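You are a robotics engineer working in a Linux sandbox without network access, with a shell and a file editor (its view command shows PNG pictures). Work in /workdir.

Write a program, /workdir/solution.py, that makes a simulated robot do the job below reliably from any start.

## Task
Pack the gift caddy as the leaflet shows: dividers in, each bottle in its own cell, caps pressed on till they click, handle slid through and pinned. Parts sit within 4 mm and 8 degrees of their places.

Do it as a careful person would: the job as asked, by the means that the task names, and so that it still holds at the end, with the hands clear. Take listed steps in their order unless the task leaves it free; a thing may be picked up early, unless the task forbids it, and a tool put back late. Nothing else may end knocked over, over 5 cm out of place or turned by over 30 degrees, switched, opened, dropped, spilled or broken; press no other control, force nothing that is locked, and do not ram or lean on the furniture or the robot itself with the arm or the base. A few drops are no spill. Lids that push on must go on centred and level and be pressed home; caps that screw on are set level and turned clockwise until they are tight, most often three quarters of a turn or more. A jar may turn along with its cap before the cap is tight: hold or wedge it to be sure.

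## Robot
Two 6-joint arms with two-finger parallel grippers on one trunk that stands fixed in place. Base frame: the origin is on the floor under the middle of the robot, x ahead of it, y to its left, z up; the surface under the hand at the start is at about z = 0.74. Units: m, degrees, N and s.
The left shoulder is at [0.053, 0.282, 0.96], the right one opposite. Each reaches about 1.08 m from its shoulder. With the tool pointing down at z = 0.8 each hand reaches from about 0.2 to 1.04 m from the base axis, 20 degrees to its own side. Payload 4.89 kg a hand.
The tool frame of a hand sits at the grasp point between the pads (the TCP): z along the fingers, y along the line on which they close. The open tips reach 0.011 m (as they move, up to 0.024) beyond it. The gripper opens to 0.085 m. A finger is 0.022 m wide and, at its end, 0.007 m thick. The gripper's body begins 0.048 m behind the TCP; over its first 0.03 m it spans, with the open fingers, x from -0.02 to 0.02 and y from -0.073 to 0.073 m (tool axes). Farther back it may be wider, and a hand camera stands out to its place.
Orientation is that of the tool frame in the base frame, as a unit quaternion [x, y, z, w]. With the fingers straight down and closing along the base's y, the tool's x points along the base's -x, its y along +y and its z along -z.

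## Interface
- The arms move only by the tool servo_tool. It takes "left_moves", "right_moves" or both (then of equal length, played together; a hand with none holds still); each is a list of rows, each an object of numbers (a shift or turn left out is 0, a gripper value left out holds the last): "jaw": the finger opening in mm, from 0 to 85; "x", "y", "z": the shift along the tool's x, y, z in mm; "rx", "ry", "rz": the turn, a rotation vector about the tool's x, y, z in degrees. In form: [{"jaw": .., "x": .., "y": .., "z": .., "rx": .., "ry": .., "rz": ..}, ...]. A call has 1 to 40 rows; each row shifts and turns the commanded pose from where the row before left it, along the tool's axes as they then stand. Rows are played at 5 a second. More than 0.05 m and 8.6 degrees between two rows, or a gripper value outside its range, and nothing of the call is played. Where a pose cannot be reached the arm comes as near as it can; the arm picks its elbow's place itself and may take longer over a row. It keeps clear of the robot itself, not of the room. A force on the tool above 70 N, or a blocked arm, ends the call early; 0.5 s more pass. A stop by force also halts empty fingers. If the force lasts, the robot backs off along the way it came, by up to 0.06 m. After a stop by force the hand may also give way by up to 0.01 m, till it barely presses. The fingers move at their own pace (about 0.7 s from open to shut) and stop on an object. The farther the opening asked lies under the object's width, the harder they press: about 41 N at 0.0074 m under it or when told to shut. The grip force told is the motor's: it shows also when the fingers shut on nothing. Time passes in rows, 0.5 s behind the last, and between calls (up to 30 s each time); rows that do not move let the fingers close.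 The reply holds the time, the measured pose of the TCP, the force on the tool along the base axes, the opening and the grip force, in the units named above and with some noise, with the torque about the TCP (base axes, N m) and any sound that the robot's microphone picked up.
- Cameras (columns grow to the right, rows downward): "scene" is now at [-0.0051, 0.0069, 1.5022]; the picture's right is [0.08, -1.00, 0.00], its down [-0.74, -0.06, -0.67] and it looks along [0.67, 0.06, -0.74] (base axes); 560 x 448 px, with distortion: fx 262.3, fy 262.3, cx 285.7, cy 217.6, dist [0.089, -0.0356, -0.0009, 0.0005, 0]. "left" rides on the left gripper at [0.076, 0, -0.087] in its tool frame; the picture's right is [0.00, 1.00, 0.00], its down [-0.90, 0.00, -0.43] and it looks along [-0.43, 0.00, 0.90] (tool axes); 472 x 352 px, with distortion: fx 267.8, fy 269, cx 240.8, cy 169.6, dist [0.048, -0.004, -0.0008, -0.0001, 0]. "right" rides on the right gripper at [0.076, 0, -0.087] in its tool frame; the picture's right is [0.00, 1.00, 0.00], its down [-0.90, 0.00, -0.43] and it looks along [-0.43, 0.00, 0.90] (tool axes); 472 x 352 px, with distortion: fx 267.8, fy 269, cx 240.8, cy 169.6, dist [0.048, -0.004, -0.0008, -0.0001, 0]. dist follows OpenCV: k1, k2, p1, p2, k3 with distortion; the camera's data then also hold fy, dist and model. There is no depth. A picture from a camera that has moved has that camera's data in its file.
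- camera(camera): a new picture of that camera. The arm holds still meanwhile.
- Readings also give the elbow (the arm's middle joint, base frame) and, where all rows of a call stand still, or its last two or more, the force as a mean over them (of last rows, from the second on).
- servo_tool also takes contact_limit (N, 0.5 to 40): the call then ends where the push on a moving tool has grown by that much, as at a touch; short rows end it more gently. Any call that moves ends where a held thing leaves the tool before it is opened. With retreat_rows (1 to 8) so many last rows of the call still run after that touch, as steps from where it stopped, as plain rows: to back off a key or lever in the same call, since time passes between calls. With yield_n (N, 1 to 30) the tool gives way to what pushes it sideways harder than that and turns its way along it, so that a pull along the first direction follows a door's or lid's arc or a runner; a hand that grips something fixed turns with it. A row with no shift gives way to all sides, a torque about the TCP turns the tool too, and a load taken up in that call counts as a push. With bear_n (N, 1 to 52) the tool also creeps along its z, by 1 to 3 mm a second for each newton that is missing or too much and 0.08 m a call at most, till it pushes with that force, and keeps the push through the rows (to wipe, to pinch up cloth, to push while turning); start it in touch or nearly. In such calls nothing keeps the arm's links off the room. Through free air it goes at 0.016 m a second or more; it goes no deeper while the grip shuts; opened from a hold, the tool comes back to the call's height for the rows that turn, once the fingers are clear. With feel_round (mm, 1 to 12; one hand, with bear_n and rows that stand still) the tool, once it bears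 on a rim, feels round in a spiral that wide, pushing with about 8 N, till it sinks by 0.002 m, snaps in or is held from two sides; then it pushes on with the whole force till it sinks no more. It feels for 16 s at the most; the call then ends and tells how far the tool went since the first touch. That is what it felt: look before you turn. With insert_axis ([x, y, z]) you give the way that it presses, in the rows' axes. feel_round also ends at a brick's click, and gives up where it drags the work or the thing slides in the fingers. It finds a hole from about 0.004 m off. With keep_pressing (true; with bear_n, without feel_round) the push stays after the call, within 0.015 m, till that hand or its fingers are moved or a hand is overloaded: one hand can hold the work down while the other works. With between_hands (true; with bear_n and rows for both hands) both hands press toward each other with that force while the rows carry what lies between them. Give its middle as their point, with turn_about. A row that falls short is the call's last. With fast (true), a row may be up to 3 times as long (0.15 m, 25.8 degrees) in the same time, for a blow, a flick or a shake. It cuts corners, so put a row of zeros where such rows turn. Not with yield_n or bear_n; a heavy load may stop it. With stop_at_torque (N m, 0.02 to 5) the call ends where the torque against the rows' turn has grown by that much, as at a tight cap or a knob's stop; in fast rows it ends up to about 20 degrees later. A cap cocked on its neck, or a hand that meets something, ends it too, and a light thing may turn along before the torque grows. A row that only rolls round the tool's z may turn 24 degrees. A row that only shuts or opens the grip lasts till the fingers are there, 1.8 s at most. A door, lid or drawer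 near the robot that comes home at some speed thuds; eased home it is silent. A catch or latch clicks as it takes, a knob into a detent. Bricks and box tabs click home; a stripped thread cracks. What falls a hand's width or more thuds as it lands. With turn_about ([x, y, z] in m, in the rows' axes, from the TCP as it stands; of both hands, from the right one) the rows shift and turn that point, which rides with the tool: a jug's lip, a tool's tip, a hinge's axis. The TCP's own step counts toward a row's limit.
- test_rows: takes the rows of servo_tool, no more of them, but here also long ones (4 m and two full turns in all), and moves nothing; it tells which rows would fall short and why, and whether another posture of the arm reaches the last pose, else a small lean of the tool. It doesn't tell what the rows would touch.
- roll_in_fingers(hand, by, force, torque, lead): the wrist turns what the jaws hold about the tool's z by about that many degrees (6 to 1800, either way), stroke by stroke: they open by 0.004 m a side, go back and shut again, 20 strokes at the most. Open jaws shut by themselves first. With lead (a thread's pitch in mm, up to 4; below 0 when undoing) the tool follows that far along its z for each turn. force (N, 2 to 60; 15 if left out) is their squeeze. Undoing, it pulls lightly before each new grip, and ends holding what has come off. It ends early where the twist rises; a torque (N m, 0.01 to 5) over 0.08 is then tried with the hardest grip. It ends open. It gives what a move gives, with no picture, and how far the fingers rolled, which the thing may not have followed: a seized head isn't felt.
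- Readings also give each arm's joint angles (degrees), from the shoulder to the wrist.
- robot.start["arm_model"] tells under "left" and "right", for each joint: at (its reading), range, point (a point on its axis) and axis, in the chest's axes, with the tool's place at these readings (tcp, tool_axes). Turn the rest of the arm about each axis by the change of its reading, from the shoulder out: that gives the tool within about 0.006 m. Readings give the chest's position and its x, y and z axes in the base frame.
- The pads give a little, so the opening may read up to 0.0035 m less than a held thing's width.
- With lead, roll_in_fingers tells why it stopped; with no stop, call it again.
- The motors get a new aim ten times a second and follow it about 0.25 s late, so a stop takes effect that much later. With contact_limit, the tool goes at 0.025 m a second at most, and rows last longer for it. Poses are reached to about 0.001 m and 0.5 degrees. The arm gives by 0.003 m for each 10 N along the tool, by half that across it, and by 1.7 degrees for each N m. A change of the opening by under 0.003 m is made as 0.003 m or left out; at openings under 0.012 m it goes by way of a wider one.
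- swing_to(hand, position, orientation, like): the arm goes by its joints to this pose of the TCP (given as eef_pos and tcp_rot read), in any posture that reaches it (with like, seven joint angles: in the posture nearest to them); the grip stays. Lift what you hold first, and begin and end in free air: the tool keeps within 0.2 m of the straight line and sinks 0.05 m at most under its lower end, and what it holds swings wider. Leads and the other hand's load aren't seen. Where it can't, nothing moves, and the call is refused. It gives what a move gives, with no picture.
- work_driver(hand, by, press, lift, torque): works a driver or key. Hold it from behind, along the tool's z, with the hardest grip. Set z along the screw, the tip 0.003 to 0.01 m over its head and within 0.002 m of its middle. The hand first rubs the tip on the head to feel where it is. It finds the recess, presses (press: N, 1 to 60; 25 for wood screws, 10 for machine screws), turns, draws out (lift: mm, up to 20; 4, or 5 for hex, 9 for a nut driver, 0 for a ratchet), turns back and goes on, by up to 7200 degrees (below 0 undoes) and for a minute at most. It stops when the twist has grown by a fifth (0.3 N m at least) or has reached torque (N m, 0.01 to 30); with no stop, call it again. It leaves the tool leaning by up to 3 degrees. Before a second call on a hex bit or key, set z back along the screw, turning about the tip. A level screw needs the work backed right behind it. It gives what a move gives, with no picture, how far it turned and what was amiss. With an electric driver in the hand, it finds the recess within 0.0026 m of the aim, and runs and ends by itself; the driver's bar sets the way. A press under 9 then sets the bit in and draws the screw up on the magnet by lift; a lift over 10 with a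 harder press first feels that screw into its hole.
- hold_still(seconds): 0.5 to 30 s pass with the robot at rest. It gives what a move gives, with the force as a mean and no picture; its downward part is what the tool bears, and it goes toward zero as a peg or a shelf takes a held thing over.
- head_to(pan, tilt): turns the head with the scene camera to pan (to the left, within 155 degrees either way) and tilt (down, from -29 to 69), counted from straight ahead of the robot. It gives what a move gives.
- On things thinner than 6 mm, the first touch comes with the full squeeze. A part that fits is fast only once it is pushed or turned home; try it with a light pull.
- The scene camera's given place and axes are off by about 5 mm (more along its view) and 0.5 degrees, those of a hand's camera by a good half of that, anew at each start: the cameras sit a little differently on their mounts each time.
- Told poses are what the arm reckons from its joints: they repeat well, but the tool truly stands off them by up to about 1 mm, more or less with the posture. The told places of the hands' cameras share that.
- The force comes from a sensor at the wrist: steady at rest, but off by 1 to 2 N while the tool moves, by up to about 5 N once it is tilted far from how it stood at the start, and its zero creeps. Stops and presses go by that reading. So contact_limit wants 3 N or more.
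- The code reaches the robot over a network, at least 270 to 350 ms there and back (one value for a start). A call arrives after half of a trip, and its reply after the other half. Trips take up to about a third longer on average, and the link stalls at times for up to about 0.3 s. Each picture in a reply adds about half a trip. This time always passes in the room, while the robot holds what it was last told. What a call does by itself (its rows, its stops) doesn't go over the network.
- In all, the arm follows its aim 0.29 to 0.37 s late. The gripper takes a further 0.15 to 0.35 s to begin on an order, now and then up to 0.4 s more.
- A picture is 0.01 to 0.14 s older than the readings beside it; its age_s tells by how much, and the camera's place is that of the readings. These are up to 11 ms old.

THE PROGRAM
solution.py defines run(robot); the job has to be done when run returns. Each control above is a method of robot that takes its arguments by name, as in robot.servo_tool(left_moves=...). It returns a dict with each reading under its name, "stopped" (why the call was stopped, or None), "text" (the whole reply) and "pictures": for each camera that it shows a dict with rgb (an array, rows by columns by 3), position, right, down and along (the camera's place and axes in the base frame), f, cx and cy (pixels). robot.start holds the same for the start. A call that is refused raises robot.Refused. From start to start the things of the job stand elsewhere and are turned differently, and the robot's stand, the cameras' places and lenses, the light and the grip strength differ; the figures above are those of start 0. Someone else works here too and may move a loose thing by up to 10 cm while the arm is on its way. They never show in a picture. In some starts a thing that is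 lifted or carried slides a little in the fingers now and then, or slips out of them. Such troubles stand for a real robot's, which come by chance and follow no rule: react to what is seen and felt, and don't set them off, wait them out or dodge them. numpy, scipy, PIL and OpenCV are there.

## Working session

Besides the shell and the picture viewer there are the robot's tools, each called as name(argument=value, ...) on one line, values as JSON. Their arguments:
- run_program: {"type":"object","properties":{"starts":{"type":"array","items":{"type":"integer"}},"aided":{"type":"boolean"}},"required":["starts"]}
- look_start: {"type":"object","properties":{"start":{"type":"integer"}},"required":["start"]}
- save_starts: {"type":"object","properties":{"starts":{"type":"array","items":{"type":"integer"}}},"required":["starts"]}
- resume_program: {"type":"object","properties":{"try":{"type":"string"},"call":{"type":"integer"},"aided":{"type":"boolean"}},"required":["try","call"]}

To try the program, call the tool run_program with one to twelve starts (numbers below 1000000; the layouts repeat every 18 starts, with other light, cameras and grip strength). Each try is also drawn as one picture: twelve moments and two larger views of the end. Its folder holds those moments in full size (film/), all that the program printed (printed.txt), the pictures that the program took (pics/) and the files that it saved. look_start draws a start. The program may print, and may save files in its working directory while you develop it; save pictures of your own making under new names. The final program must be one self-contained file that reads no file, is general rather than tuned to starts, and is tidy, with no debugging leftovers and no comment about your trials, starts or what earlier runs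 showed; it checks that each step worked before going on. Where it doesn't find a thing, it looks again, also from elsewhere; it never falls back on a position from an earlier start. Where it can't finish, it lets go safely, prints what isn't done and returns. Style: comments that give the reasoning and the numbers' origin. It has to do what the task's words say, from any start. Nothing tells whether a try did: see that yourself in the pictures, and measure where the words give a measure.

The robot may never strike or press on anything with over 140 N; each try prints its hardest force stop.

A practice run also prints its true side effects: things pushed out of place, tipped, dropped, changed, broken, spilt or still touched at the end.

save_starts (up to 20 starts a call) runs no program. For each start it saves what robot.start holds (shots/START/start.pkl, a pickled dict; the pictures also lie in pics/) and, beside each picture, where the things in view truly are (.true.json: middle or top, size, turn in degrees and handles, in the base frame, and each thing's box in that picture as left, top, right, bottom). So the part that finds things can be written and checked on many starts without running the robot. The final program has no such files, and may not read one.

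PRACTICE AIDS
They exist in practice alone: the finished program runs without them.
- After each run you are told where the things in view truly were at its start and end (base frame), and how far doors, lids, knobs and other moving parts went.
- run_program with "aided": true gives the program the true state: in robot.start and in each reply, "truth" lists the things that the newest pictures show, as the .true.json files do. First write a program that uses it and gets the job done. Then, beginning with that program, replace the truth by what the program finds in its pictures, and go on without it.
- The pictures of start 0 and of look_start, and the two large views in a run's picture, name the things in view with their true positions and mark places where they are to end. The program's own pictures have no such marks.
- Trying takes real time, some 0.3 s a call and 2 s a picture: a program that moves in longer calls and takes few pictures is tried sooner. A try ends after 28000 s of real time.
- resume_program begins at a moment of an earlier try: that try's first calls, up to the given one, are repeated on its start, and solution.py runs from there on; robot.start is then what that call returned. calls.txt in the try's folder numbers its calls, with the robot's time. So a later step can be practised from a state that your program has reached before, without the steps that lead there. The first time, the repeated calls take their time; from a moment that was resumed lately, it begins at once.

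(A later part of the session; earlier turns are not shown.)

run_program(starts=[128,129,130,131,132,133,134,135,136,137,138,139])

```text
start 128: the program ran to its end; ended at 997 s after 417 calls; force stops 0; side effects: none; picture: runs/040_start128/film.png
truly, at the start (base frame, m): gift caddy middle [0.536, 0.078, 0.825], turned 1.0 degrees; long divider middle [0.545, 0.299, 0.771], turned -101.0 degrees; short divider middle [0.511, 0.306, 0.771], turned -101.0 degrees; short divider middle [0.476, 0.312, 0.771], turned -101.0 degrees; purple soy miniature middle [0.485, -0.034, 0.802], turned -113.0 degrees; red chilli oil miniature middle [0.681, -0.103, 0.802], turned 46.0 degrees; yellow sesame oil miniature middle [0.806, 0.099, 0.802], turned -80.0 degrees; blue vinegar miniature middle [0.672, -0.343, 0.802], turned -136.0 degrees; green pepper oil miniature middle [0.774, -0.235, 0.802], turned -79.0 degrees; white rice wine miniature middle [0.594, -0.029, 0.802], turned -63.0 degrees; caddy handle middle [0.676, 0.263, 0.748], turned 55.0 degrees; handle pin middle [0.67, 0.073, 0.749], turned 50.0 degrees; gift cap middle [0.709, -0.039, 0.75], turned -117.0 degrees; gift cap middle [0.513, -0.127, 0.75], turned 13.0 degrees; gift cap middle [0.605, -0.186, 0.75], turned -85.0 degrees; gift cap middle [0.715, -0.28, 0.75], turned -167.0 degrees
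truly, at the end (base frame, m): gift caddy middle [0.537, 0.089, 0.825], turned -165.0 degrees; short divider middle [0.559, 0.095, 0.773], turned -75.0 degrees; purple soy miniature middle [0.577, 0.124, 0.81], turned -113.0 degrees; red chilli oil miniature middle [0.532, 0.111, 0.81], turned -74.0 degrees; yellow sesame oil miniature middle [0.486, 0.1, 0.81], turned 131.0 degrees; blue vinegar miniature middle [0.588, 0.078, 0.81], turned -106.0 degrees; green pepper oil miniature middle [0.543, 0.067, 0.81], turned -65.0 degrees; white rice wine miniature middle [0.499, 0.056, 0.81], turned -63.0 degrees; caddy handle middle [0.539, 0.089, 0.891], turned -165.0 degrees; handle pin middle [0.457, 0.068, 0.903], turned 136.0 degrees; gift cap middle [0.532, 0.111, 0.865], turned 137.0 degrees; gift cap middle [0.577, 0.124, 0.865], turned -159.0 degrees; gift cap middle [0.499, 0.056, 0.865], turned 107.0 degrees; gift cap middle [0.543, 0.067, 0.865], turned -151.0 degrees; gift cap middle [0.486, 0.1, 0.865], turned 153.0 degrees; gift cap middle [0.588, 0.078, 0.865], turned 112.0 degrees
Setback: the cap is not where it was.
The caddy is packed.

start 129: the program ran to its end; ended at 940 s after 416 calls; force stops 0; side effects: none; picture: runs/040_start129/film.png
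truly, at the start (base frame, m): gift caddy middle [0.747, 0.221, 0.825], turned -101.0 degrees; long divider middle [0.644, 0.481, 0.771], turned -78.0 degrees; short divider middle [0.61, 0.473, 0.771], turned -78.0 degrees; short divider middle [0.575, 0.466, 0.771], turned -78.0 degrees; purple soy miniature middle [0.617, 0.18, 0.802], turned 108.0 degrees; red chilli oil miniature middle [0.716, -0.115, 0.802], turned -83.0 degrees; yellow sesame oil miniature middle [0.914, -0.117, 0.802], turned -38.0 degrees; blue vinegar miniature middle [0.644, 0.05, 0.802], turned -172.0 degrees; green pepper oil miniature middle [0.598, -0.129, 0.802], turned 124.0 degrees; white rice wine miniature middle [0.542, 0.065, 0.802], turned -82.0 degrees; caddy handle middle [0.748, 0.516, 0.748], turned -103.0 degrees; handle pin middle [0.621, 0.29, 0.749], turned -94.0 degrees; gift cap middle [0.672, -0.187, 0.75], turned 140.0 degrees; gift cap middle [0.721, -0.199, 0.75], turned 61.0 degrees; gift cap middle [0.667, -0.242, 0.75], turned -19.0 degrees; gift cap middle [0.78, -0.02, 0.75], turned -129.0 degrees
truly, at the end (base frame, m): gift caddy middle [0.595, -0.048, 0.825], turned -31.0 degrees; long divider middle [0.595, -0.048, 0.773], turned -31.0 degrees; short divider middle [0.575, -0.036, 0.773], turned -121.0 degrees; short divider middle [0.615, -0.06, 0.773], turned -121.0 degrees; purple soy miniature middle [0.544, -0.044, 0.81], turned 62.0 degrees; red chilli oil miniature middle [0.584, -0.069, 0.81], turned -68.0 degrees; yellow sesame oil miniature middle [0.623, -0.091, 0.81], turned -114.0 degrees; blue vinegar miniature middle [0.568, -0.004, 0.81], turned 172.0 degrees; green pepper oil miniature middle [0.607, -0.028, 0.81], turned 153.0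 degrees; white rice wine miniature middle [0.645, -0.051, 0.81], turned -84.0 degrees; caddy handle middle [0.593, -0.046, 0.891], turned -31.0 degrees; handle pin middle [0.666, -0.09, 0.903], turned -121.0 degrees; gift cap middle [0.623, -0.091, 0.865], turned 154.0 degrees; gift cap middle [0.645, -0.051, 0.865], turned 29.0 degrees; gift cap middle [0.568, -0.004, 0.865], turned -103.0 degrees; gift cap middle [0.607, -0.028, 0.865], turned 50.0 degrees
Setback: the caddy is not where it was.
The caddy is packed.

start 130: the program ran to its end; ended at 899 s after 381 calls; force stops 0; side effects: none; picture: runs/040_start130/film.png
truly, at the start (base frame, m): gift caddy middle [0.718, 0.1, 0.825], turned -32.0 degrees; long divider middle [0.538, 0.318, 0.771], turned -96.0 degrees; short divider middle [0.503, 0.322, 0.771], turned -96.0 degrees; short divider middle [0.468, 0.326, 0.771], turned -96.0 degrees; purple soy miniature middle [0.621, -0.192, 0.802], turned 148.0 degrees; red chilli oil miniature middle [0.522, -0.283, 0.802], turned 54.0 degrees; yellow sesame oil miniature middle [0.512, 0.119, 0.802], turned 173.0 degrees; blue vinegar miniature middle [0.612, -0.337, 0.802], turned 177.0 degrees; green pepper oil miniature middle [0.693, -0.106, 0.802], turned 81.0 degrees; white rice wine miniature middle [0.556, -0.094, 0.802], turned 24.0 degrees; caddy handle middle [0.796, 0.435, 0.748], turned -109.0 degrees; handle pin middle [0.608, 0.241, 0.749], turned -16.0 degrees; gift cap middle [0.698, -0.318, 0.75], turned 110.0 degrees; gift cap middle [0.571, 0.005, 0.75], turned -96.0 degrees; gift cap middle [0.816, -0.179, 0.75], turned 137.0 degrees; gift cap middle [0.615, -0.103, 0.75], turned 83.0 degrees
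truly, at the end (base frame, m): gift caddy middle [0.719, 0.101, 0.825], turned -33.0 degrees; purple soy miniature middle [0.668, 0.107, 0.81], turned -81.0 degrees; red chilli oil miniature middle [0.706, 0.082, 0.81], turned 66.0 degrees; yellow sesame oil miniature middle [0.745, 0.057, 0.81], turned 155.0 degrees; blue vinegar miniature middle [0.693, 0.144, 0.81], turned 39.0 degrees; green pepper oil miniature middle [0.732, 0.119, 0.81], turned -102.0 degrees; white rice wine miniature middle [0.77, 0.097, 0.81], turned -3.0 degrees; caddy handle middle [0.718, 0.102, 0.891], turned -32.0 degrees; handle pin middle [0.789, 0.057, 0.903], turned 109.0 degrees; gift cap middle [0.693, 0.144, 0.865], turned 74.0 degrees; gift cap middle [0.732, 0.119, 0.865], turned 49.0 degrees; gift cap middle [0.668, 0.107, 0.865], turned 120.0 degrees; gift cap middle [0.77, 0.097, 0.865], turned -130.0 degrees; gift cap middle [0.745, 0.057, 0.865], turned -64.0 degrees; gift cap middle [0.706, 0.082, 0.865], turned 64.0 degrees; divider holder middle [0.503, 0.322, 0.75], turned -96.0 degrees
The caddy is packed.

start 131: the program ran to its end; ended at 918 s after 377 calls; force stops 0; side effects: none; picture: runs/040_start131/film.png
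truly, at the start (base frame, m): gift caddy middle [0.55, 0.187, 0.825], turned -160.0 degrees; long divider middle [0.568, 0.438, 0.771], turned -106.0 degrees; short divider middle [0.534, 0.448, 0.771], turned -106.0 degrees; short divider middle [0.501, 0.457, 0.771], turned -106.0 degrees; purple soy miniature middle [0.741, -0.128, 0.802], turned -129.0 degrees; red chilli oil miniature middle [0.508, -0.097, 0.802], turned -71.0 degrees; yellow sesame oil miniature middle [0.816, 0.197, 0.802], turned 105.0 degrees; blue vinegar miniature middle [0.563, -0.287, 0.802], turned -156.0 degrees; green pepper oil miniature middle [0.751, 0.027, 0.802], turned -149.0 degrees; white rice wine miniature middle [0.734, 0.208, 0.802], turned 180.0 degrees; caddy handle middle [0.726, 0.418, 0.748], turned -60.0 degrees; handle pin middle [0.446, 0.499, 0.749], turned -22.0 degrees; gift cap middle [0.478, 0.302, 0.75], turned 100.0 degrees; gift cap middle [0.589, 0.065, 0.75], turned 147.0 degrees; gift cap middle [0.499, -0.024, 0.75], turned -59.0 degrees; gift cap middle [0.75, -0.206, 0.75], turned -89.0 degrees
truly, at the end (base frame, m): gift caddy middle [0.566, 0.18, 0.825], turned -150.0 degrees; purple soy miniature middle [0.596, 0.224, 0.81], turned -112.0 degrees; red chilli oil miniature middle [0.555, 0.199, 0.81], turned -86.0 degrees; yellow sesame oil miniature middle [0.516, 0.177, 0.81], turned -30.0 degrees; blue vinegar miniature middle [0.618, 0.184, 0.81], turned -111.0 degrees; white rice wine miniature middle [0.538, 0.139, 0.81], turned -165.0 degrees; caddy handle middle [0.568, 0.181, 0.891], turned -150.0 degrees; handle pin middle [0.494, 0.138, 0.903], turned -55.0 degrees; gift cap middle [0.555, 0.199, 0.865], turned 101.0 degrees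; gift cap middle [0.578, 0.161, 0.865], turned 132.0 degrees; gift cap middle [0.538, 0.139, 0.865], turned -29.0 degrees; gift cap middle [0.516, 0.177, 0.865], turned -100.0 degrees; gift cap middle [0.618, 0.184, 0.865], turned -75.0 degrees; gift cap middle [0.596, 0.224, 0.865], turned -54.0 degrees; divider holder middle [0.534, 0.448, 0.75], turned -106.0 degrees
The caddy is packed.

start 132: the program ran to its end; ended at 835 s after 376 calls; force stops 0; side effects: none; picture: runs/040_start132/film.png
truly, at the start (base frame, m): gift caddy middle [0.668, 0.062, 0.825], turned -15.0 degrees; long divider middle [0.679, 0.323, 0.771], turned -95.0 degrees; short divider middle [0.644, 0.327, 0.771], turned -95.0 degrees; short divider middle [0.609, 0.33, 0.771], turned -95.0 degrees; purple soy miniature middle [0.823, -0.133, 0.802], turned 125.0 degrees; red chilli oil miniature middle [0.548, -0.168, 0.802], turned 73.0 degrees; yellow sesame oil miniature middle [0.532, 0.039, 0.802], turned 135.0 degrees; blue vinegar miniature middle [0.809, -0.064, 0.802], turned 109.0 degrees; green pepper oil miniature middle [0.458, -0.097, 0.802], turned -92.0 degrees; white rice wine miniature middle [0.48, -0.266, 0.802], turned 92.0 degrees; caddy handle middle [0.777, 0.285, 0.748], turned -80.0 degrees; handle pin middle [0.814, 0.154, 0.749], turned 86.0 degrees; gift cap middle [0.479, 0.165, 0.75], turned -26.0 degrees; gift cap middle [0.451, -0.154, 0.75], turned 76.0 degrees; gift cap middle [0.691, -0.091, 0.75], turned 122.0 degrees; gift cap middle [0.554, 0.187, 0.75], turned -87.0 degrees
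truly, at the end (base frame, m): gift caddy middle [0.667, 0.064, 0.825], turned -15.0 degrees; purple soy miniature middle [0.617, 0.053, 0.81], turned 95.0 degrees; red chilli oil miniature middle [0.663, 0.042, 0.81], turned 103.0 degrees; yellow sesame oil miniature middle [0.705, 0.03, 0.81], turned 136.0 degrees; blue vinegar miniature middle [0.63, 0.099, 0.81], turned -70.0 degrees; green pepper oil miniature middle [0.673, 0.088, 0.81], turned 73.0 degrees; white rice wine miniature middle [0.719, 0.075, 0.81], turned 62.0 degrees; caddy handle middle [0.665, 0.065, 0.891], turned -15.0 degrees; handle pin middle [0.748, 0.043, 0.903], turned -138.0 degrees; gift cap middle [0.63, 0.099, 0.865], turned 154.0 degrees; gift cap middle [0.663, 0.042, 0.865], turned -150.0 degrees; gift cap middle [0.617, 0.053, 0.865], turned -102.0 degrees; gift cap middle [0.673, 0.088, 0.865], turned -132.0 degrees; gift cap middle [0.705, 0.03, 0.865], turned 16.0 degrees; gift cap middle [0.719, 0.075, 0.865], turned -39.0 degrees; divider holder middle [0.643, 0.327, 0.75], turned -95.0 degrees
The caddy is packed.

start 133: the program ran to its end; ended at 472 s after 241 calls; force stops 0; side effects: none; picture: runs/040_start133/film.png
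truly, at the start (base frame, m): gift caddy middle [0.881, -0.169, 0.825], turned -11.0 degrees; long divider middle [0.657, 0.335, 0.771], turned -109.0 degrees; short divider middle [0.624, 0.347, 0.771], turned -109.0 degrees; short divider middle [0.591, 0.358, 0.771], turned -109.0 degrees; purple soy miniature middle [0.896, 0.053, 0.802], turned 22.0 degrees; red chilli oil miniature middle [0.825, -0.328, 0.802], turned 110.0 degrees; yellow sesame oil miniature middle [0.605, 0.106, 0.802], turned 171.0 degrees; blue vinegar miniature middle [0.555, -0.16, 0.802], turned 119.0 degrees; green pepper oil miniature middle [0.89, -0.058, 0.802], turned -150.0 degrees; white rice wine miniature middle [0.732, -0.225, 0.802], turned -63.0 degrees; caddy handle middle [0.788, 0.438, 0.748], turned -108.0 degrees; handle pin middle [0.903, 0.452, 0.749], turned 1.0 degrees; gift cap middle [0.603, 0.004, 0.75], turned 158.0 degrees; gift cap middle [0.763, 0.021, 0.75], turned 88.0 degrees; gift cap middle [0.62, 0.177, 0.75], turned -178.0 degrees; gift cap middle [0.716, 0.037, 0.75], turned 129.0 degrees
truly, at the end (base frame, m): gift caddy middle [0.7, -0.059, 0.825], turned -15.0 degrees; long divider middle [0.7, -0.059, 0.773], turned 165.0 degrees; short divider middle [0.678, -0.052, 0.773], turned 75.0 degrees; short divider middle [0.881, 0.18, 0.765], turned -90.0 degrees; purple soy miniature middle [0.896, 0.053, 0.802], turned 22.0 degrees; red chilli oil miniature middle [0.825, -0.328, 0.802], turned 110.0 degrees; yellow sesame oil miniature middle [0.605, 0.106, 0.802], turned 171.0 degrees; blue vinegar miniature middle [0.555, -0.16, 0.802], turned 119.0 degrees; green pepper oil miniature middle [0.89, -0.058, 0.802], turned -150.0 degrees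; white rice wine miniature middle [0.732, -0.225, 0.802], turned -63.0 degrees; caddy handle middle [0.788, 0.438, 0.748], turned -108.0 degrees; handle pin middle [0.903, 0.452, 0.749], turned 1.0 degrees; gift cap middle [0.603, 0.004, 0.75], turned 158.0 degrees; gift cap middle [0.763, 0.021, 0.75], turned 88.0 degrees; gift cap middle [0.62, 0.177, 0.75], turned -178.0 degrees; gift cap middle [0.716, 0.037, 0.75], turned 129.0 degrees
Setback: the short divider slipped out of the fingers.
Setback: the hand has no room to put the short divider in.
Setback: the hand has no room to put the short divider in.
Setback: the hand has no room to put the short divider in.
Setback: the hand has no room to put the short divider in.
Setback: the hand has no room to put the short divider in.
Giving up, as a step failed 6 times.
Not packed: short divider, blue bottle, green bottle, white bottle, purple bottle, red bottle, yellow bottle, cap, cap, cap, cap, cap, cap, handle, pin.

start 134: the program ran to its end; ended at 958 s after 392 calls; force stops 0; side effects: none; picture: runs/040_start134/film.png
truly, at the start (base frame, m): gift caddy middle [0.606, 0.238, 0.825], turned -99.0 degrees; long divider middle [0.595, 0.45, 0.771], turned -113.0 degrees; short divider middle [0.563, 0.464, 0.771], turned -113.0 degrees; short divider middle [0.53, 0.477, 0.771], turned -113.0 degrees; purple soy miniature middle [0.712, -0.046, 0.802], turned -3.0 degrees; red chilli oil miniature middle [0.697, -0.175, 0.802], turned -115.0 degrees; yellow sesame oil miniature middle [0.787, -0.28, 0.802], turned 118.0 degrees; blue vinegar miniature middle [0.612, -0.013, 0.802], turned 43.0 degrees; green pepper oil miniature middle [0.802, 0.061, 0.802], turned 138.0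 degrees; white rice wine miniature middle [0.787, 0.198, 0.802], turned -14.0 degrees; caddy handle middle [0.766, 0.425, 0.748], turned 117.0 degrees; handle pin middle [0.477, 0.169, 0.749], turned -66.0 degrees; gift cap middle [0.555, -0.251, 0.75], turned -118.0 degrees; gift cap middle [0.545, 0.079, 0.75], turned -77.0 degrees; gift cap middle [0.46, 0.061, 0.75], turned 138.0 degrees; gift cap middle [0.761, -0.181, 0.75], turned 39.0 degrees
truly, at the end (base frame, m): gift caddy middle [0.627, 0.152, 0.825], turned -30.0 degrees; purple soy miniature middle [0.574, 0.155, 0.81], turned 131.0 degrees; red chilli oil miniature middle [0.615, 0.132, 0.81], turned -10.0 degrees; yellow sesame oil miniature middle [0.654, 0.109, 0.81], turned -77.0 degrees; blue vinegar miniature middle [0.598, 0.194, 0.81], turned -152.0 degrees; green pepper oil miniature middle [0.639, 0.172, 0.81], turned -27.0 degrees; white rice wine miniature middle [0.679, 0.148, 0.81], turned 122.0 degrees; caddy handle middle [0.625, 0.153, 0.891], turned -30.0 degrees; handle pin middle [0.698, 0.11, 0.903], turned 91.0 degrees; gift cap middle [0.639, 0.172, 0.865], turned 61.0 degrees; gift cap middle [0.598, 0.194, 0.865], turned -151.0 degrees; gift cap middle [0.615, 0.132, 0.865], turned -117.0 degrees; gift cap middle [0.574, 0.155, 0.865], turned 9.0 degrees; gift cap middle [0.654, 0.109, 0.865], turned 89.0 degrees; gift cap middle [0.679, 0.148, 0.865], turned 149.0 degrees; divider holder middle [0.563, 0.464, 0.75], turned -113.0 degrees
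The caddy is packed.

start 135: the program ran to its end; ended at 877 s after 368 calls; force stops 0; side effects: none; picture: runs/040_start135/film.png
truly, at the start (base frame, m): gift caddy middle [0.807, 0.12, 0.825], turned 76.0 degrees; long divider middle [0.592, 0.459, 0.771], turned -98.0 degrees; short divider middle [0.558, 0.464, 0.771], turned -98.0 degrees; short divider middle [0.523, 0.469, 0.771], turned -98.0 degrees; purple soy miniature middle [0.724, 0.299, 0.802], turned -3.0 degrees; red chilli oil miniature middle [0.768, -0.117, 0.802], turned 170.0 degrees; yellow sesame oil miniature middle [0.539, 0.022, 0.802], turned -159.0 degrees; blue vinegar miniature middle [0.948, -0.058, 0.802], turned 66.0 degrees; green pepper oil miniature middle [0.61, 0.184, 0.802], turned 75.0 degrees; white rice wine miniature middle [0.655, -0.205, 0.802], turned -136.0 degrees; caddy handle middle [0.785, 0.433, 0.748], turned 85.0 degrees; handle pin middle [0.681, 0.4, 0.749], turned 108.0 degrees; gift cap middle [0.573, -0.179, 0.75], turned 112.0 degrees; gift cap middle [0.692, -0.069, 0.75], turned -24.0 degrees; gift cap middle [0.596, 0.3, 0.75], turned 57.0 degrees; gift cap middle [0.543, 0.279, 0.75], turned -81.0 degrees
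truly, at the end (base frame, m): gift caddy middle [0.715, 0.027, 0.825], turned -15.0 degrees; purple soy miniature middle [0.665, 0.016, 0.81], turned -33.0 degrees; red chilli oil miniature middle [0.711, 0.005, 0.81], turned -160.0 degrees; yellow sesame oil miniature middle [0.753, -0.007, 0.81], turned -158.0 degrees; white rice wine miniature middle [0.765, 0.037, 0.81], turned 15.0 degrees; caddy handle middle [0.713, 0.027, 0.891], turned -15.0 degrees; handle pin middle [0.795, 0.006, 0.903], turned 135.0 degrees; gift cap middle [0.753, -0.007, 0.865], turned -54.0 degrees; gift cap middle [0.765, 0.037, 0.865], turned 27.0 degrees; gift cap middle [0.665, 0.016, 0.865], turned 55.0 degrees; gift cap middle [0.721, 0.05, 0.865], turned 171.0 degrees; gift cap middle [0.711, 0.005, 0.865], turned -26.0 degrees; divider holder middle [0.558, 0.464, 0.75], turned -98.0 degrees
The caddy is packed.

start 136: the program ran to its end; ended at 952 s after 394 calls; force stops 0; side effects: none; picture: runs/040_start136/film.png
truly, at the start (base frame, m): gift caddy middle [0.763, 0.052, 0.825], turned -100.0 degrees; long divider middle [0.699, 0.347, 0.771], turned -83.0 degrees; short divider middle [0.664, 0.343, 0.771], turned -83.0 degrees; short divider middle [0.629, 0.338, 0.771], turned -83.0 degrees; purple soy miniature middle [0.957, 0.071, 0.802], turned -34.0 degrees; red chilli oil miniature middle [0.721, -0.083, 0.802], turned 2.0 degrees; yellow sesame oil miniature middle [0.657, -0.194, 0.802], turned 174.0 degrees; blue vinegar miniature middle [0.57, -0.345, 0.802], turned -109.0 degrees; green pepper oil miniature middle [0.779, -0.199, 0.802], turned -176.0 degrees; white rice wine miniature middle [0.616, -0.027, 0.802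], turned -157.0 degrees; caddy handle middle [0.897, 0.239, 0.748], turned -153.0 degrees; handle pin middle [0.554, 0.364, 0.749], turned -32.0 degrees; gift cap middle [0.795, -0.115, 0.75], turned 31.0 degrees; gift cap middle [0.937, -0.171, 0.75], turned 7.0 degrees; gift cap middle [0.574, -0.134, 0.75], turned 5.0 degrees; gift cap middle [0.598, 0.091, 0.75], turned 60.0 degrees
truly, at the end (base frame, m): gift caddy middle [0.685, 0.074, 0.825], turned -76.0 degrees; short divider middle [0.679, 0.096, 0.773], turned -166.0 degrees; short divider middle [0.69, 0.051, 0.773], turned -166.0 degrees; purple soy miniature middle [0.651, 0.112, 0.81], turned 25.0 degrees; red chilli oil miniature middle [0.663, 0.068, 0.81], turned 47.0 degrees; yellow sesame oil miniature middle [0.673, 0.024, 0.81], turned -68.0 degrees; blue vinegar miniature middle [0.696, 0.123, 0.81], turned -169.0 degrees; green pepper oil miniature middle [0.707, 0.081, 0.81], turned -72.0 degrees; white rice wine miniature middle [0.719, 0.036, 0.81], turned 112.0 degrees; caddy handle middle [0.685, 0.076, 0.891], turned -76.0 degrees; handle pin middle [0.705, -0.006, 0.903], turned 163.0 degrees; gift cap middle [0.707, 0.081, 0.865], turned -91.0 degrees; gift cap middle [0.663, 0.068, 0.865], turned 66.0 degrees; gift cap middle [0.696, 0.123, 0.865], turned -46.0 degrees; gift cap middle [0.651, 0.112, 0.865], turned -172.0 degrees; gift cap middle [0.673, 0.024, 0.865], turned 7.0 degrees
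The caddy is packed.

start 137: the program ran to its end; ended at 501 s after 241 calls; force stops 0; side effects: none; picture: runs/040_start137/film.png
truly, at the start (base frame, m): gift caddy middle [0.83, 0.193, 0.825], turned -91.0 degrees; long divider middle [0.668, 0.309, 0.771], turned -124.0 degrees; short divider middle [0.639, 0.328, 0.771], turned -124.0 degrees; short divider middle [0.61, 0.348, 0.771], turned -124.0 degrees; purple soy miniature middle [0.641, -0.064, 0.802], turned 164.0 degrees; red chilli oil miniature middle [0.722, -0.219, 0.802], turned 135.0 degrees; yellow sesame oil miniature middle [0.71, 0.169, 0.802], turned 22.0 degrees; blue vinegar miniature middle [0.911, -0.174, 0.802], turned -172.0 degrees; green pepper oil miniature middle [0.638, 0.113, 0.802], turned 170.0 degrees; white rice wine miniature middle [0.712, -0.142, 0.802], turned 174.0 degrees; caddy handle middle [0.852, 0.471, 0.748], turned 84.0 degrees; handle pin middle [0.697, 0.012, 0.749], turned -58.0 degrees; gift cap middle [0.534, -0.074, 0.75], turned 3.0 degrees; gift cap middle [0.505, 0.087, 0.75], turned -68.0 degrees; gift cap middle [0.828, -0.211, 0.75], turned -51.0 degrees; gift cap middle [0.636, -0.208, 0.75], turned 52.0 degrees
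truly, at the end (base frame, m): gift caddy middle [0.532, -0.313, 0.825], turned -132.0 degrees; long divider middle [0.774, -0.104, 0.765], turned -45.0 degrees; short divider middle [0.638, 0.329, 0.771], turned -124.0 degrees; short divider middle [0.609, 0.348, 0.771], turned -124.0 degrees; purple soy miniature middle [0.641, -0.064, 0.802], turned 164.0 degrees; red chilli oil miniature middle [0.722, -0.219, 0.802], turned 135.0 degrees; yellow sesame oil miniature middle [0.71, 0.169, 0.802], turned 22.0 degrees; blue vinegar miniature middle [0.911, -0.174, 0.802], turned -172.0 degrees; green pepper oil miniature middle [0.638, 0.113, 0.802], turned 170.0 degrees; white rice wine miniature middle [0.712, -0.142, 0.802], turned 174.0 degrees; caddy handle middle [0.852, 0.471, 0.748], turned 84.0 degrees; handle pin middle [0.697, 0.012, 0.749], turned -58.0 degrees; gift cap middle [0.534, -0.074, 0.75], turned 3.0 degrees; gift cap middle [0.505, 0.087, 0.75], turned -68.0 degrees; gift cap middle [0.828, -0.211, 0.75], turned -51.0 degrees; gift cap middle [0.636, -0.208, 0.75], turned 52.0 degrees
Setback: the caddy is not where it was.
Setback: the caddy is not where it was.
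Setback: the caddy is not where it was.
Setback: the caddy is not where it was.
Setback: the long divider has shifted in the fingers.
Setback: the long divider has shifted in the fingers.
Giving up, as a step failed 6 times.
Not packed: long divider, short divider, short divider, blue bottle, green bottle, white bottle, purple bottle, red bottle, yellow bottle, cap, cap, cap, cap, cap, cap, handle, pin.

start 138: the program ran to its end; ended at 930 s after 408 calls; force stops 0; side effects: none; picture: runs/040_start138/film.png
truly, at the start (base frame, m): gift caddy middle [0.658, 0.219, 0.825], turned 140.0 degrees; long divider middle [0.566, 0.438, 0.771], turned -90.0 degrees; short divider middle [0.531, 0.438, 0.771], turned -90.0 degrees; short divider middle [0.496, 0.438, 0.771], turned -90.0 degrees; purple soy miniature middle [0.636, -0.103, 0.802], turned -139.0 degrees; red chilli oil miniature middle [0.667, 0.073, 0.802], turned -42.0 degrees; yellow sesame oil miniature middle [0.561, -0.012, 0.802], turned -55.0 degrees; blue vinegar miniature middle [0.734, -0.008, 0.802], turned 84.0 degrees; green pepper oil miniature middle [0.745, -0.112, 0.802], turned 83.0 degrees; white rice wine miniature middle [0.556, -0.195, 0.802], turned 94.0 degrees; caddy handle middle [0.691, 0.482, 0.748], turned 128.0 degrees; handle pin middle [0.444, 0.072, 0.749], turned -146.0 degrees; gift cap middle [0.658, -0.21, 0.75], turned 120.0 degrees; gift cap middle [0.84, 0.151, 0.75], turned -26.0 degrees; gift cap middle [0.541, -0.145, 0.75], turned -6.0 degrees; gift cap middle [0.504, 0.186, 0.75], turned -59.0 degrees
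truly, at the end (base frame, m): gift caddy middle [0.597, 0.148, 0.825], turned -120.0 degrees; long divider middle [0.597, 0.149, 0.773], turned 60.0 degrees; short divider middle [0.609, 0.168, 0.773], turned -30.0 degrees; short divider middle [0.586, 0.129, 0.773], turned 150.0 degrees; purple soy miniature middle [0.6, 0.201, 0.81], turned -94.0 degrees; red chilli oil miniature middle [0.578, 0.161, 0.81], turned 66.0 degrees; yellow sesame oil miniature middle [0.554, 0.12, 0.81], turned -161.0 degrees; blue vinegar miniature middle [0.642, 0.177, 0.81], turned -21.0 degrees; green pepper oil miniature middle [0.619, 0.137, 0.81], turned 143.0 degrees; white rice wine miniature middle [0.595, 0.097, 0.81], turned 138.0 degrees; caddy handle middle [0.598, 0.15, 0.891], turned -120.0 degrees; handle pin middle [0.556, 0.077, 0.903], turned 150.0 degrees; gift cap middle [0.578, 0.161, 0.865], turned -132.0 degrees; gift cap middle [0.619, 0.137, 0.865], turned 61.0 degrees; gift cap middle [0.554, 0.12, 0.865], turned -126.0 degrees; gift cap middle [0.6, 0.201, 0.865], turned 0.0 degrees
Setback: the handle has shifted in the fingers.
The caddy is packed.

start 139: the program ran to its end; ended at 1043 s after 451 calls; force stops 0; side effects: none; picture: runs/040_start139/film.png
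truly, at the start (base frame, m): gift caddy middle [0.798, 0.22, 0.825], turned -49.0 degrees; long divider middle [0.624, 0.467, 0.771], turned -91.0 degrees; short divider middle [0.589, 0.468, 0.771], turned -91.0 degrees; short divider middle [0.554, 0.468, 0.771], turned -91.0 degrees; purple soy miniature middle [0.584, -0.181, 0.802], turned 168.0 degrees; red chilli oil miniature middle [0.879, 0.066, 0.802], turned 33.0 degrees; yellow sesame oil miniature middle [0.802, 0.045, 0.802], turned 80.0 degrees; blue vinegar miniature middle [0.719, -0.237, 0.802], turned 115.0 degrees; green pepper oil miniature middle [0.635, 0.001, 0.802], turned -63.0 degrees; white rice wine miniature middle [0.642, 0.082, 0.802], turned -77.0 degrees; caddy handle middle [0.768, 0.393, 0.748], turned 158.0 degrees; handle pin middle [0.591, 0.248, 0.749], turned 121.0 degrees; gift cap middle [0.731, 0.045, 0.75], turned -91.0 degrees; gift cap middle [0.893, -0.227, 0.75], turned -24.0 degrees; gift cap middle [0.62, -0.092, 0.75], turned 152.0 degrees; gift cap middle [0.793, -0.074, 0.75], turned 169.0 degrees
truly, at the end (base frame, m): gift caddy middle [0.61, 0.134, 0.825], turned -90.0 degrees; purple soy miniature middle [0.586, 0.181, 0.81], turned -116.0 degrees; red chilli oil miniature middle [0.588, 0.134, 0.81], turned 4.0 degrees; yellow sesame oil miniature middle [0.587, 0.089, 0.81], turned 5.0 degrees; blue vinegar miniature middle [0.634, 0.182, 0.81], turned 43.0 degrees; green pepper oil miniature middle [0.632, 0.134, 0.81], turned -122.0 degrees; white rice wine miniature middle [0.634, 0.089, 0.81], turned -152.0 degrees; caddy handle middle [0.61, 0.136, 0.891], turned -90.0 degrees; handle pin middle [0.611, 0.051, 0.903], turned 169.0 degrees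; gift cap middle [0.632, 0.134, 0.865], turned 180.0 degrees; gift cap middle [0.634, 0.089, 0.865], turned 65.0 degrees; gift cap middle [0.587, 0.089, 0.865], turned 93.0 degrees; gift cap middle [0.588, 0.134, 0.865], turned -146.0 degrees; gift cap middle [0.634, 0.182, 0.865], turned 3.0 degrees; gift cap middle [0.586, 0.181, 0.865], turned -63.0 degrees; divider holder middle [0.59, 0.468, 0.75], turned -90.0 degrees
Setback: the caddy slipped out of the fingers.
Setback: the handle slipped out of the fingers.
The caddy is packed.
```

```bash
cd /workdir && ls && ls dev src && wc -l src/* && ls -d */ | tail -30
```

```text
cases
dev
final_034.py
final_040.py
pics
runs
shots
solution.py
src
src_011
src_015
src_018
src_019
src_022
src_027
src_032
src_033
src_034
src_040
start0
summary.py
dev:
_all.py
_inj.py
_resume.py
b1.py
b2.py
base.py
bot.py
bot2.py
build.py
c1.py
c2.py
c3.py
cal.pkl
cal005.pkl
cal006.pkl
cal1.py
cal2.py
calls.py
capture.py
cases.py
col1.py
col2.py
col3.py
collect.py
d1.py
d2.py
dims.py
ed.py
empty.py
ex1.py
ex2.py
exp_lie.py
exp_slide.py
exp_t.py
fits.py
gr.py
gr2.py
gr3.py
h1.py
h10.py
h11.py
h12.py
h13.py
h14.py
h15.py
h16.py
h17.py
h18.py
h2.py
h20.py
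h21.py
h22.py
h23.py
h24.py
h25.py
h26.py
h3.py
h4.py
h5.py
h7.py
h8.py
h9.py
harness.py
holds.sh
idt.py
ins.py
k1.py
k2.py
k3.py
k4.py
k5.py
k6.py
k7.py
k8.py
k9.py
lg.sh
lib.py
lint.py
m1.py
m2.py
m3.py
m4.py
m5.py
m6.py
m7.py
mock.py
mont.py
pad1.py
pad2.py
pad3.py
pg.py
pp.py
probe.py
rect.py
rep.py
resume.py
rf.py
rk.py
rl.py
s12.py
seats.py
sv1.py
sv2.py
t1.py
t2.py
t3.py
t4.py
t5.py
t51.py
tm.py
x_drop.py
x_noend.py
x_stop.py
x_upside.py
zoom.py

src:
10_geometry.py
20_arm.py
25_shapes.py
30_camera.py
40_survey.py
50_hands.py
55_parts.py
60_scene.py
70_workshop.py
75_planner.py
80_job.py
   114 src/10_geometry.py
   106 src/20_arm.py
   174 src/25_shapes.py
   273 src/30_camera.py
   146 src/40_survey.py
   107 src/50_hands.py
   248 src/55_parts.py
   254 src/60_scene.py
   176 src/70_workshop.py
   169 src/75_planner.py
   586 src/80_job.py
  2353 total
cases/
dev/
pics/
runs/
shots/
src/
src_011/
src_015/
src_018/
src_019/
src_022/
src_027/
src_032/
src_033/
src_034/
src_040/
start0/
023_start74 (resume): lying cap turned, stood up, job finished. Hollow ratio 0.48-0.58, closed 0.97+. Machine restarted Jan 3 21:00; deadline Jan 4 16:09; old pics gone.
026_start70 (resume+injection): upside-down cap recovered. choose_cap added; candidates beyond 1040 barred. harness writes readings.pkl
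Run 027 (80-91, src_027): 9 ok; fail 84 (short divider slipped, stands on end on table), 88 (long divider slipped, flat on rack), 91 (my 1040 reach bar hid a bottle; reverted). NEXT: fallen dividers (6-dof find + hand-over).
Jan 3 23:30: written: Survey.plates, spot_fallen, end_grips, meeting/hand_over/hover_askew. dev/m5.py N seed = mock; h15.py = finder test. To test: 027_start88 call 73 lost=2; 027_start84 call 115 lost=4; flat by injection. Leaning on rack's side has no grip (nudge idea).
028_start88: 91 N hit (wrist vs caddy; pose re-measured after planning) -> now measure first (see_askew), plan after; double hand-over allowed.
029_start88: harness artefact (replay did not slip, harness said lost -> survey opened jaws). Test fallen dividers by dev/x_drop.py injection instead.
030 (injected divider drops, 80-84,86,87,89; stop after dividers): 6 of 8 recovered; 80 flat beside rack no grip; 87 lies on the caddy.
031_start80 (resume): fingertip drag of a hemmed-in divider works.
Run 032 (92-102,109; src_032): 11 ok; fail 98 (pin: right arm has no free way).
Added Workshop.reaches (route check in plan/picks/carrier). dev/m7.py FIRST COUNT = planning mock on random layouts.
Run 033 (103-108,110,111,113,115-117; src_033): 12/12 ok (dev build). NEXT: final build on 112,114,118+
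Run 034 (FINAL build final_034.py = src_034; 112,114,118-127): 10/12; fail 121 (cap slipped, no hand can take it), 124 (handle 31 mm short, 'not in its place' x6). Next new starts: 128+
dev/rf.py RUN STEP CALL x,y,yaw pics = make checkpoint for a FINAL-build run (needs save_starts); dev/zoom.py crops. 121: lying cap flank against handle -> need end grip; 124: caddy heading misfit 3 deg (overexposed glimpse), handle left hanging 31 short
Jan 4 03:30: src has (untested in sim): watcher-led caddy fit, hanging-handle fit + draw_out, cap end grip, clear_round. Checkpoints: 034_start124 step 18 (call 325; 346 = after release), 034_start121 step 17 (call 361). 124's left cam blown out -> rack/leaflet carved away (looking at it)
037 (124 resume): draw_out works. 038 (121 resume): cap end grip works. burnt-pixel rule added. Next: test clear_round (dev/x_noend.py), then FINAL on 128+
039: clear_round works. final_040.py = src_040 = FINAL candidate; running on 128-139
```

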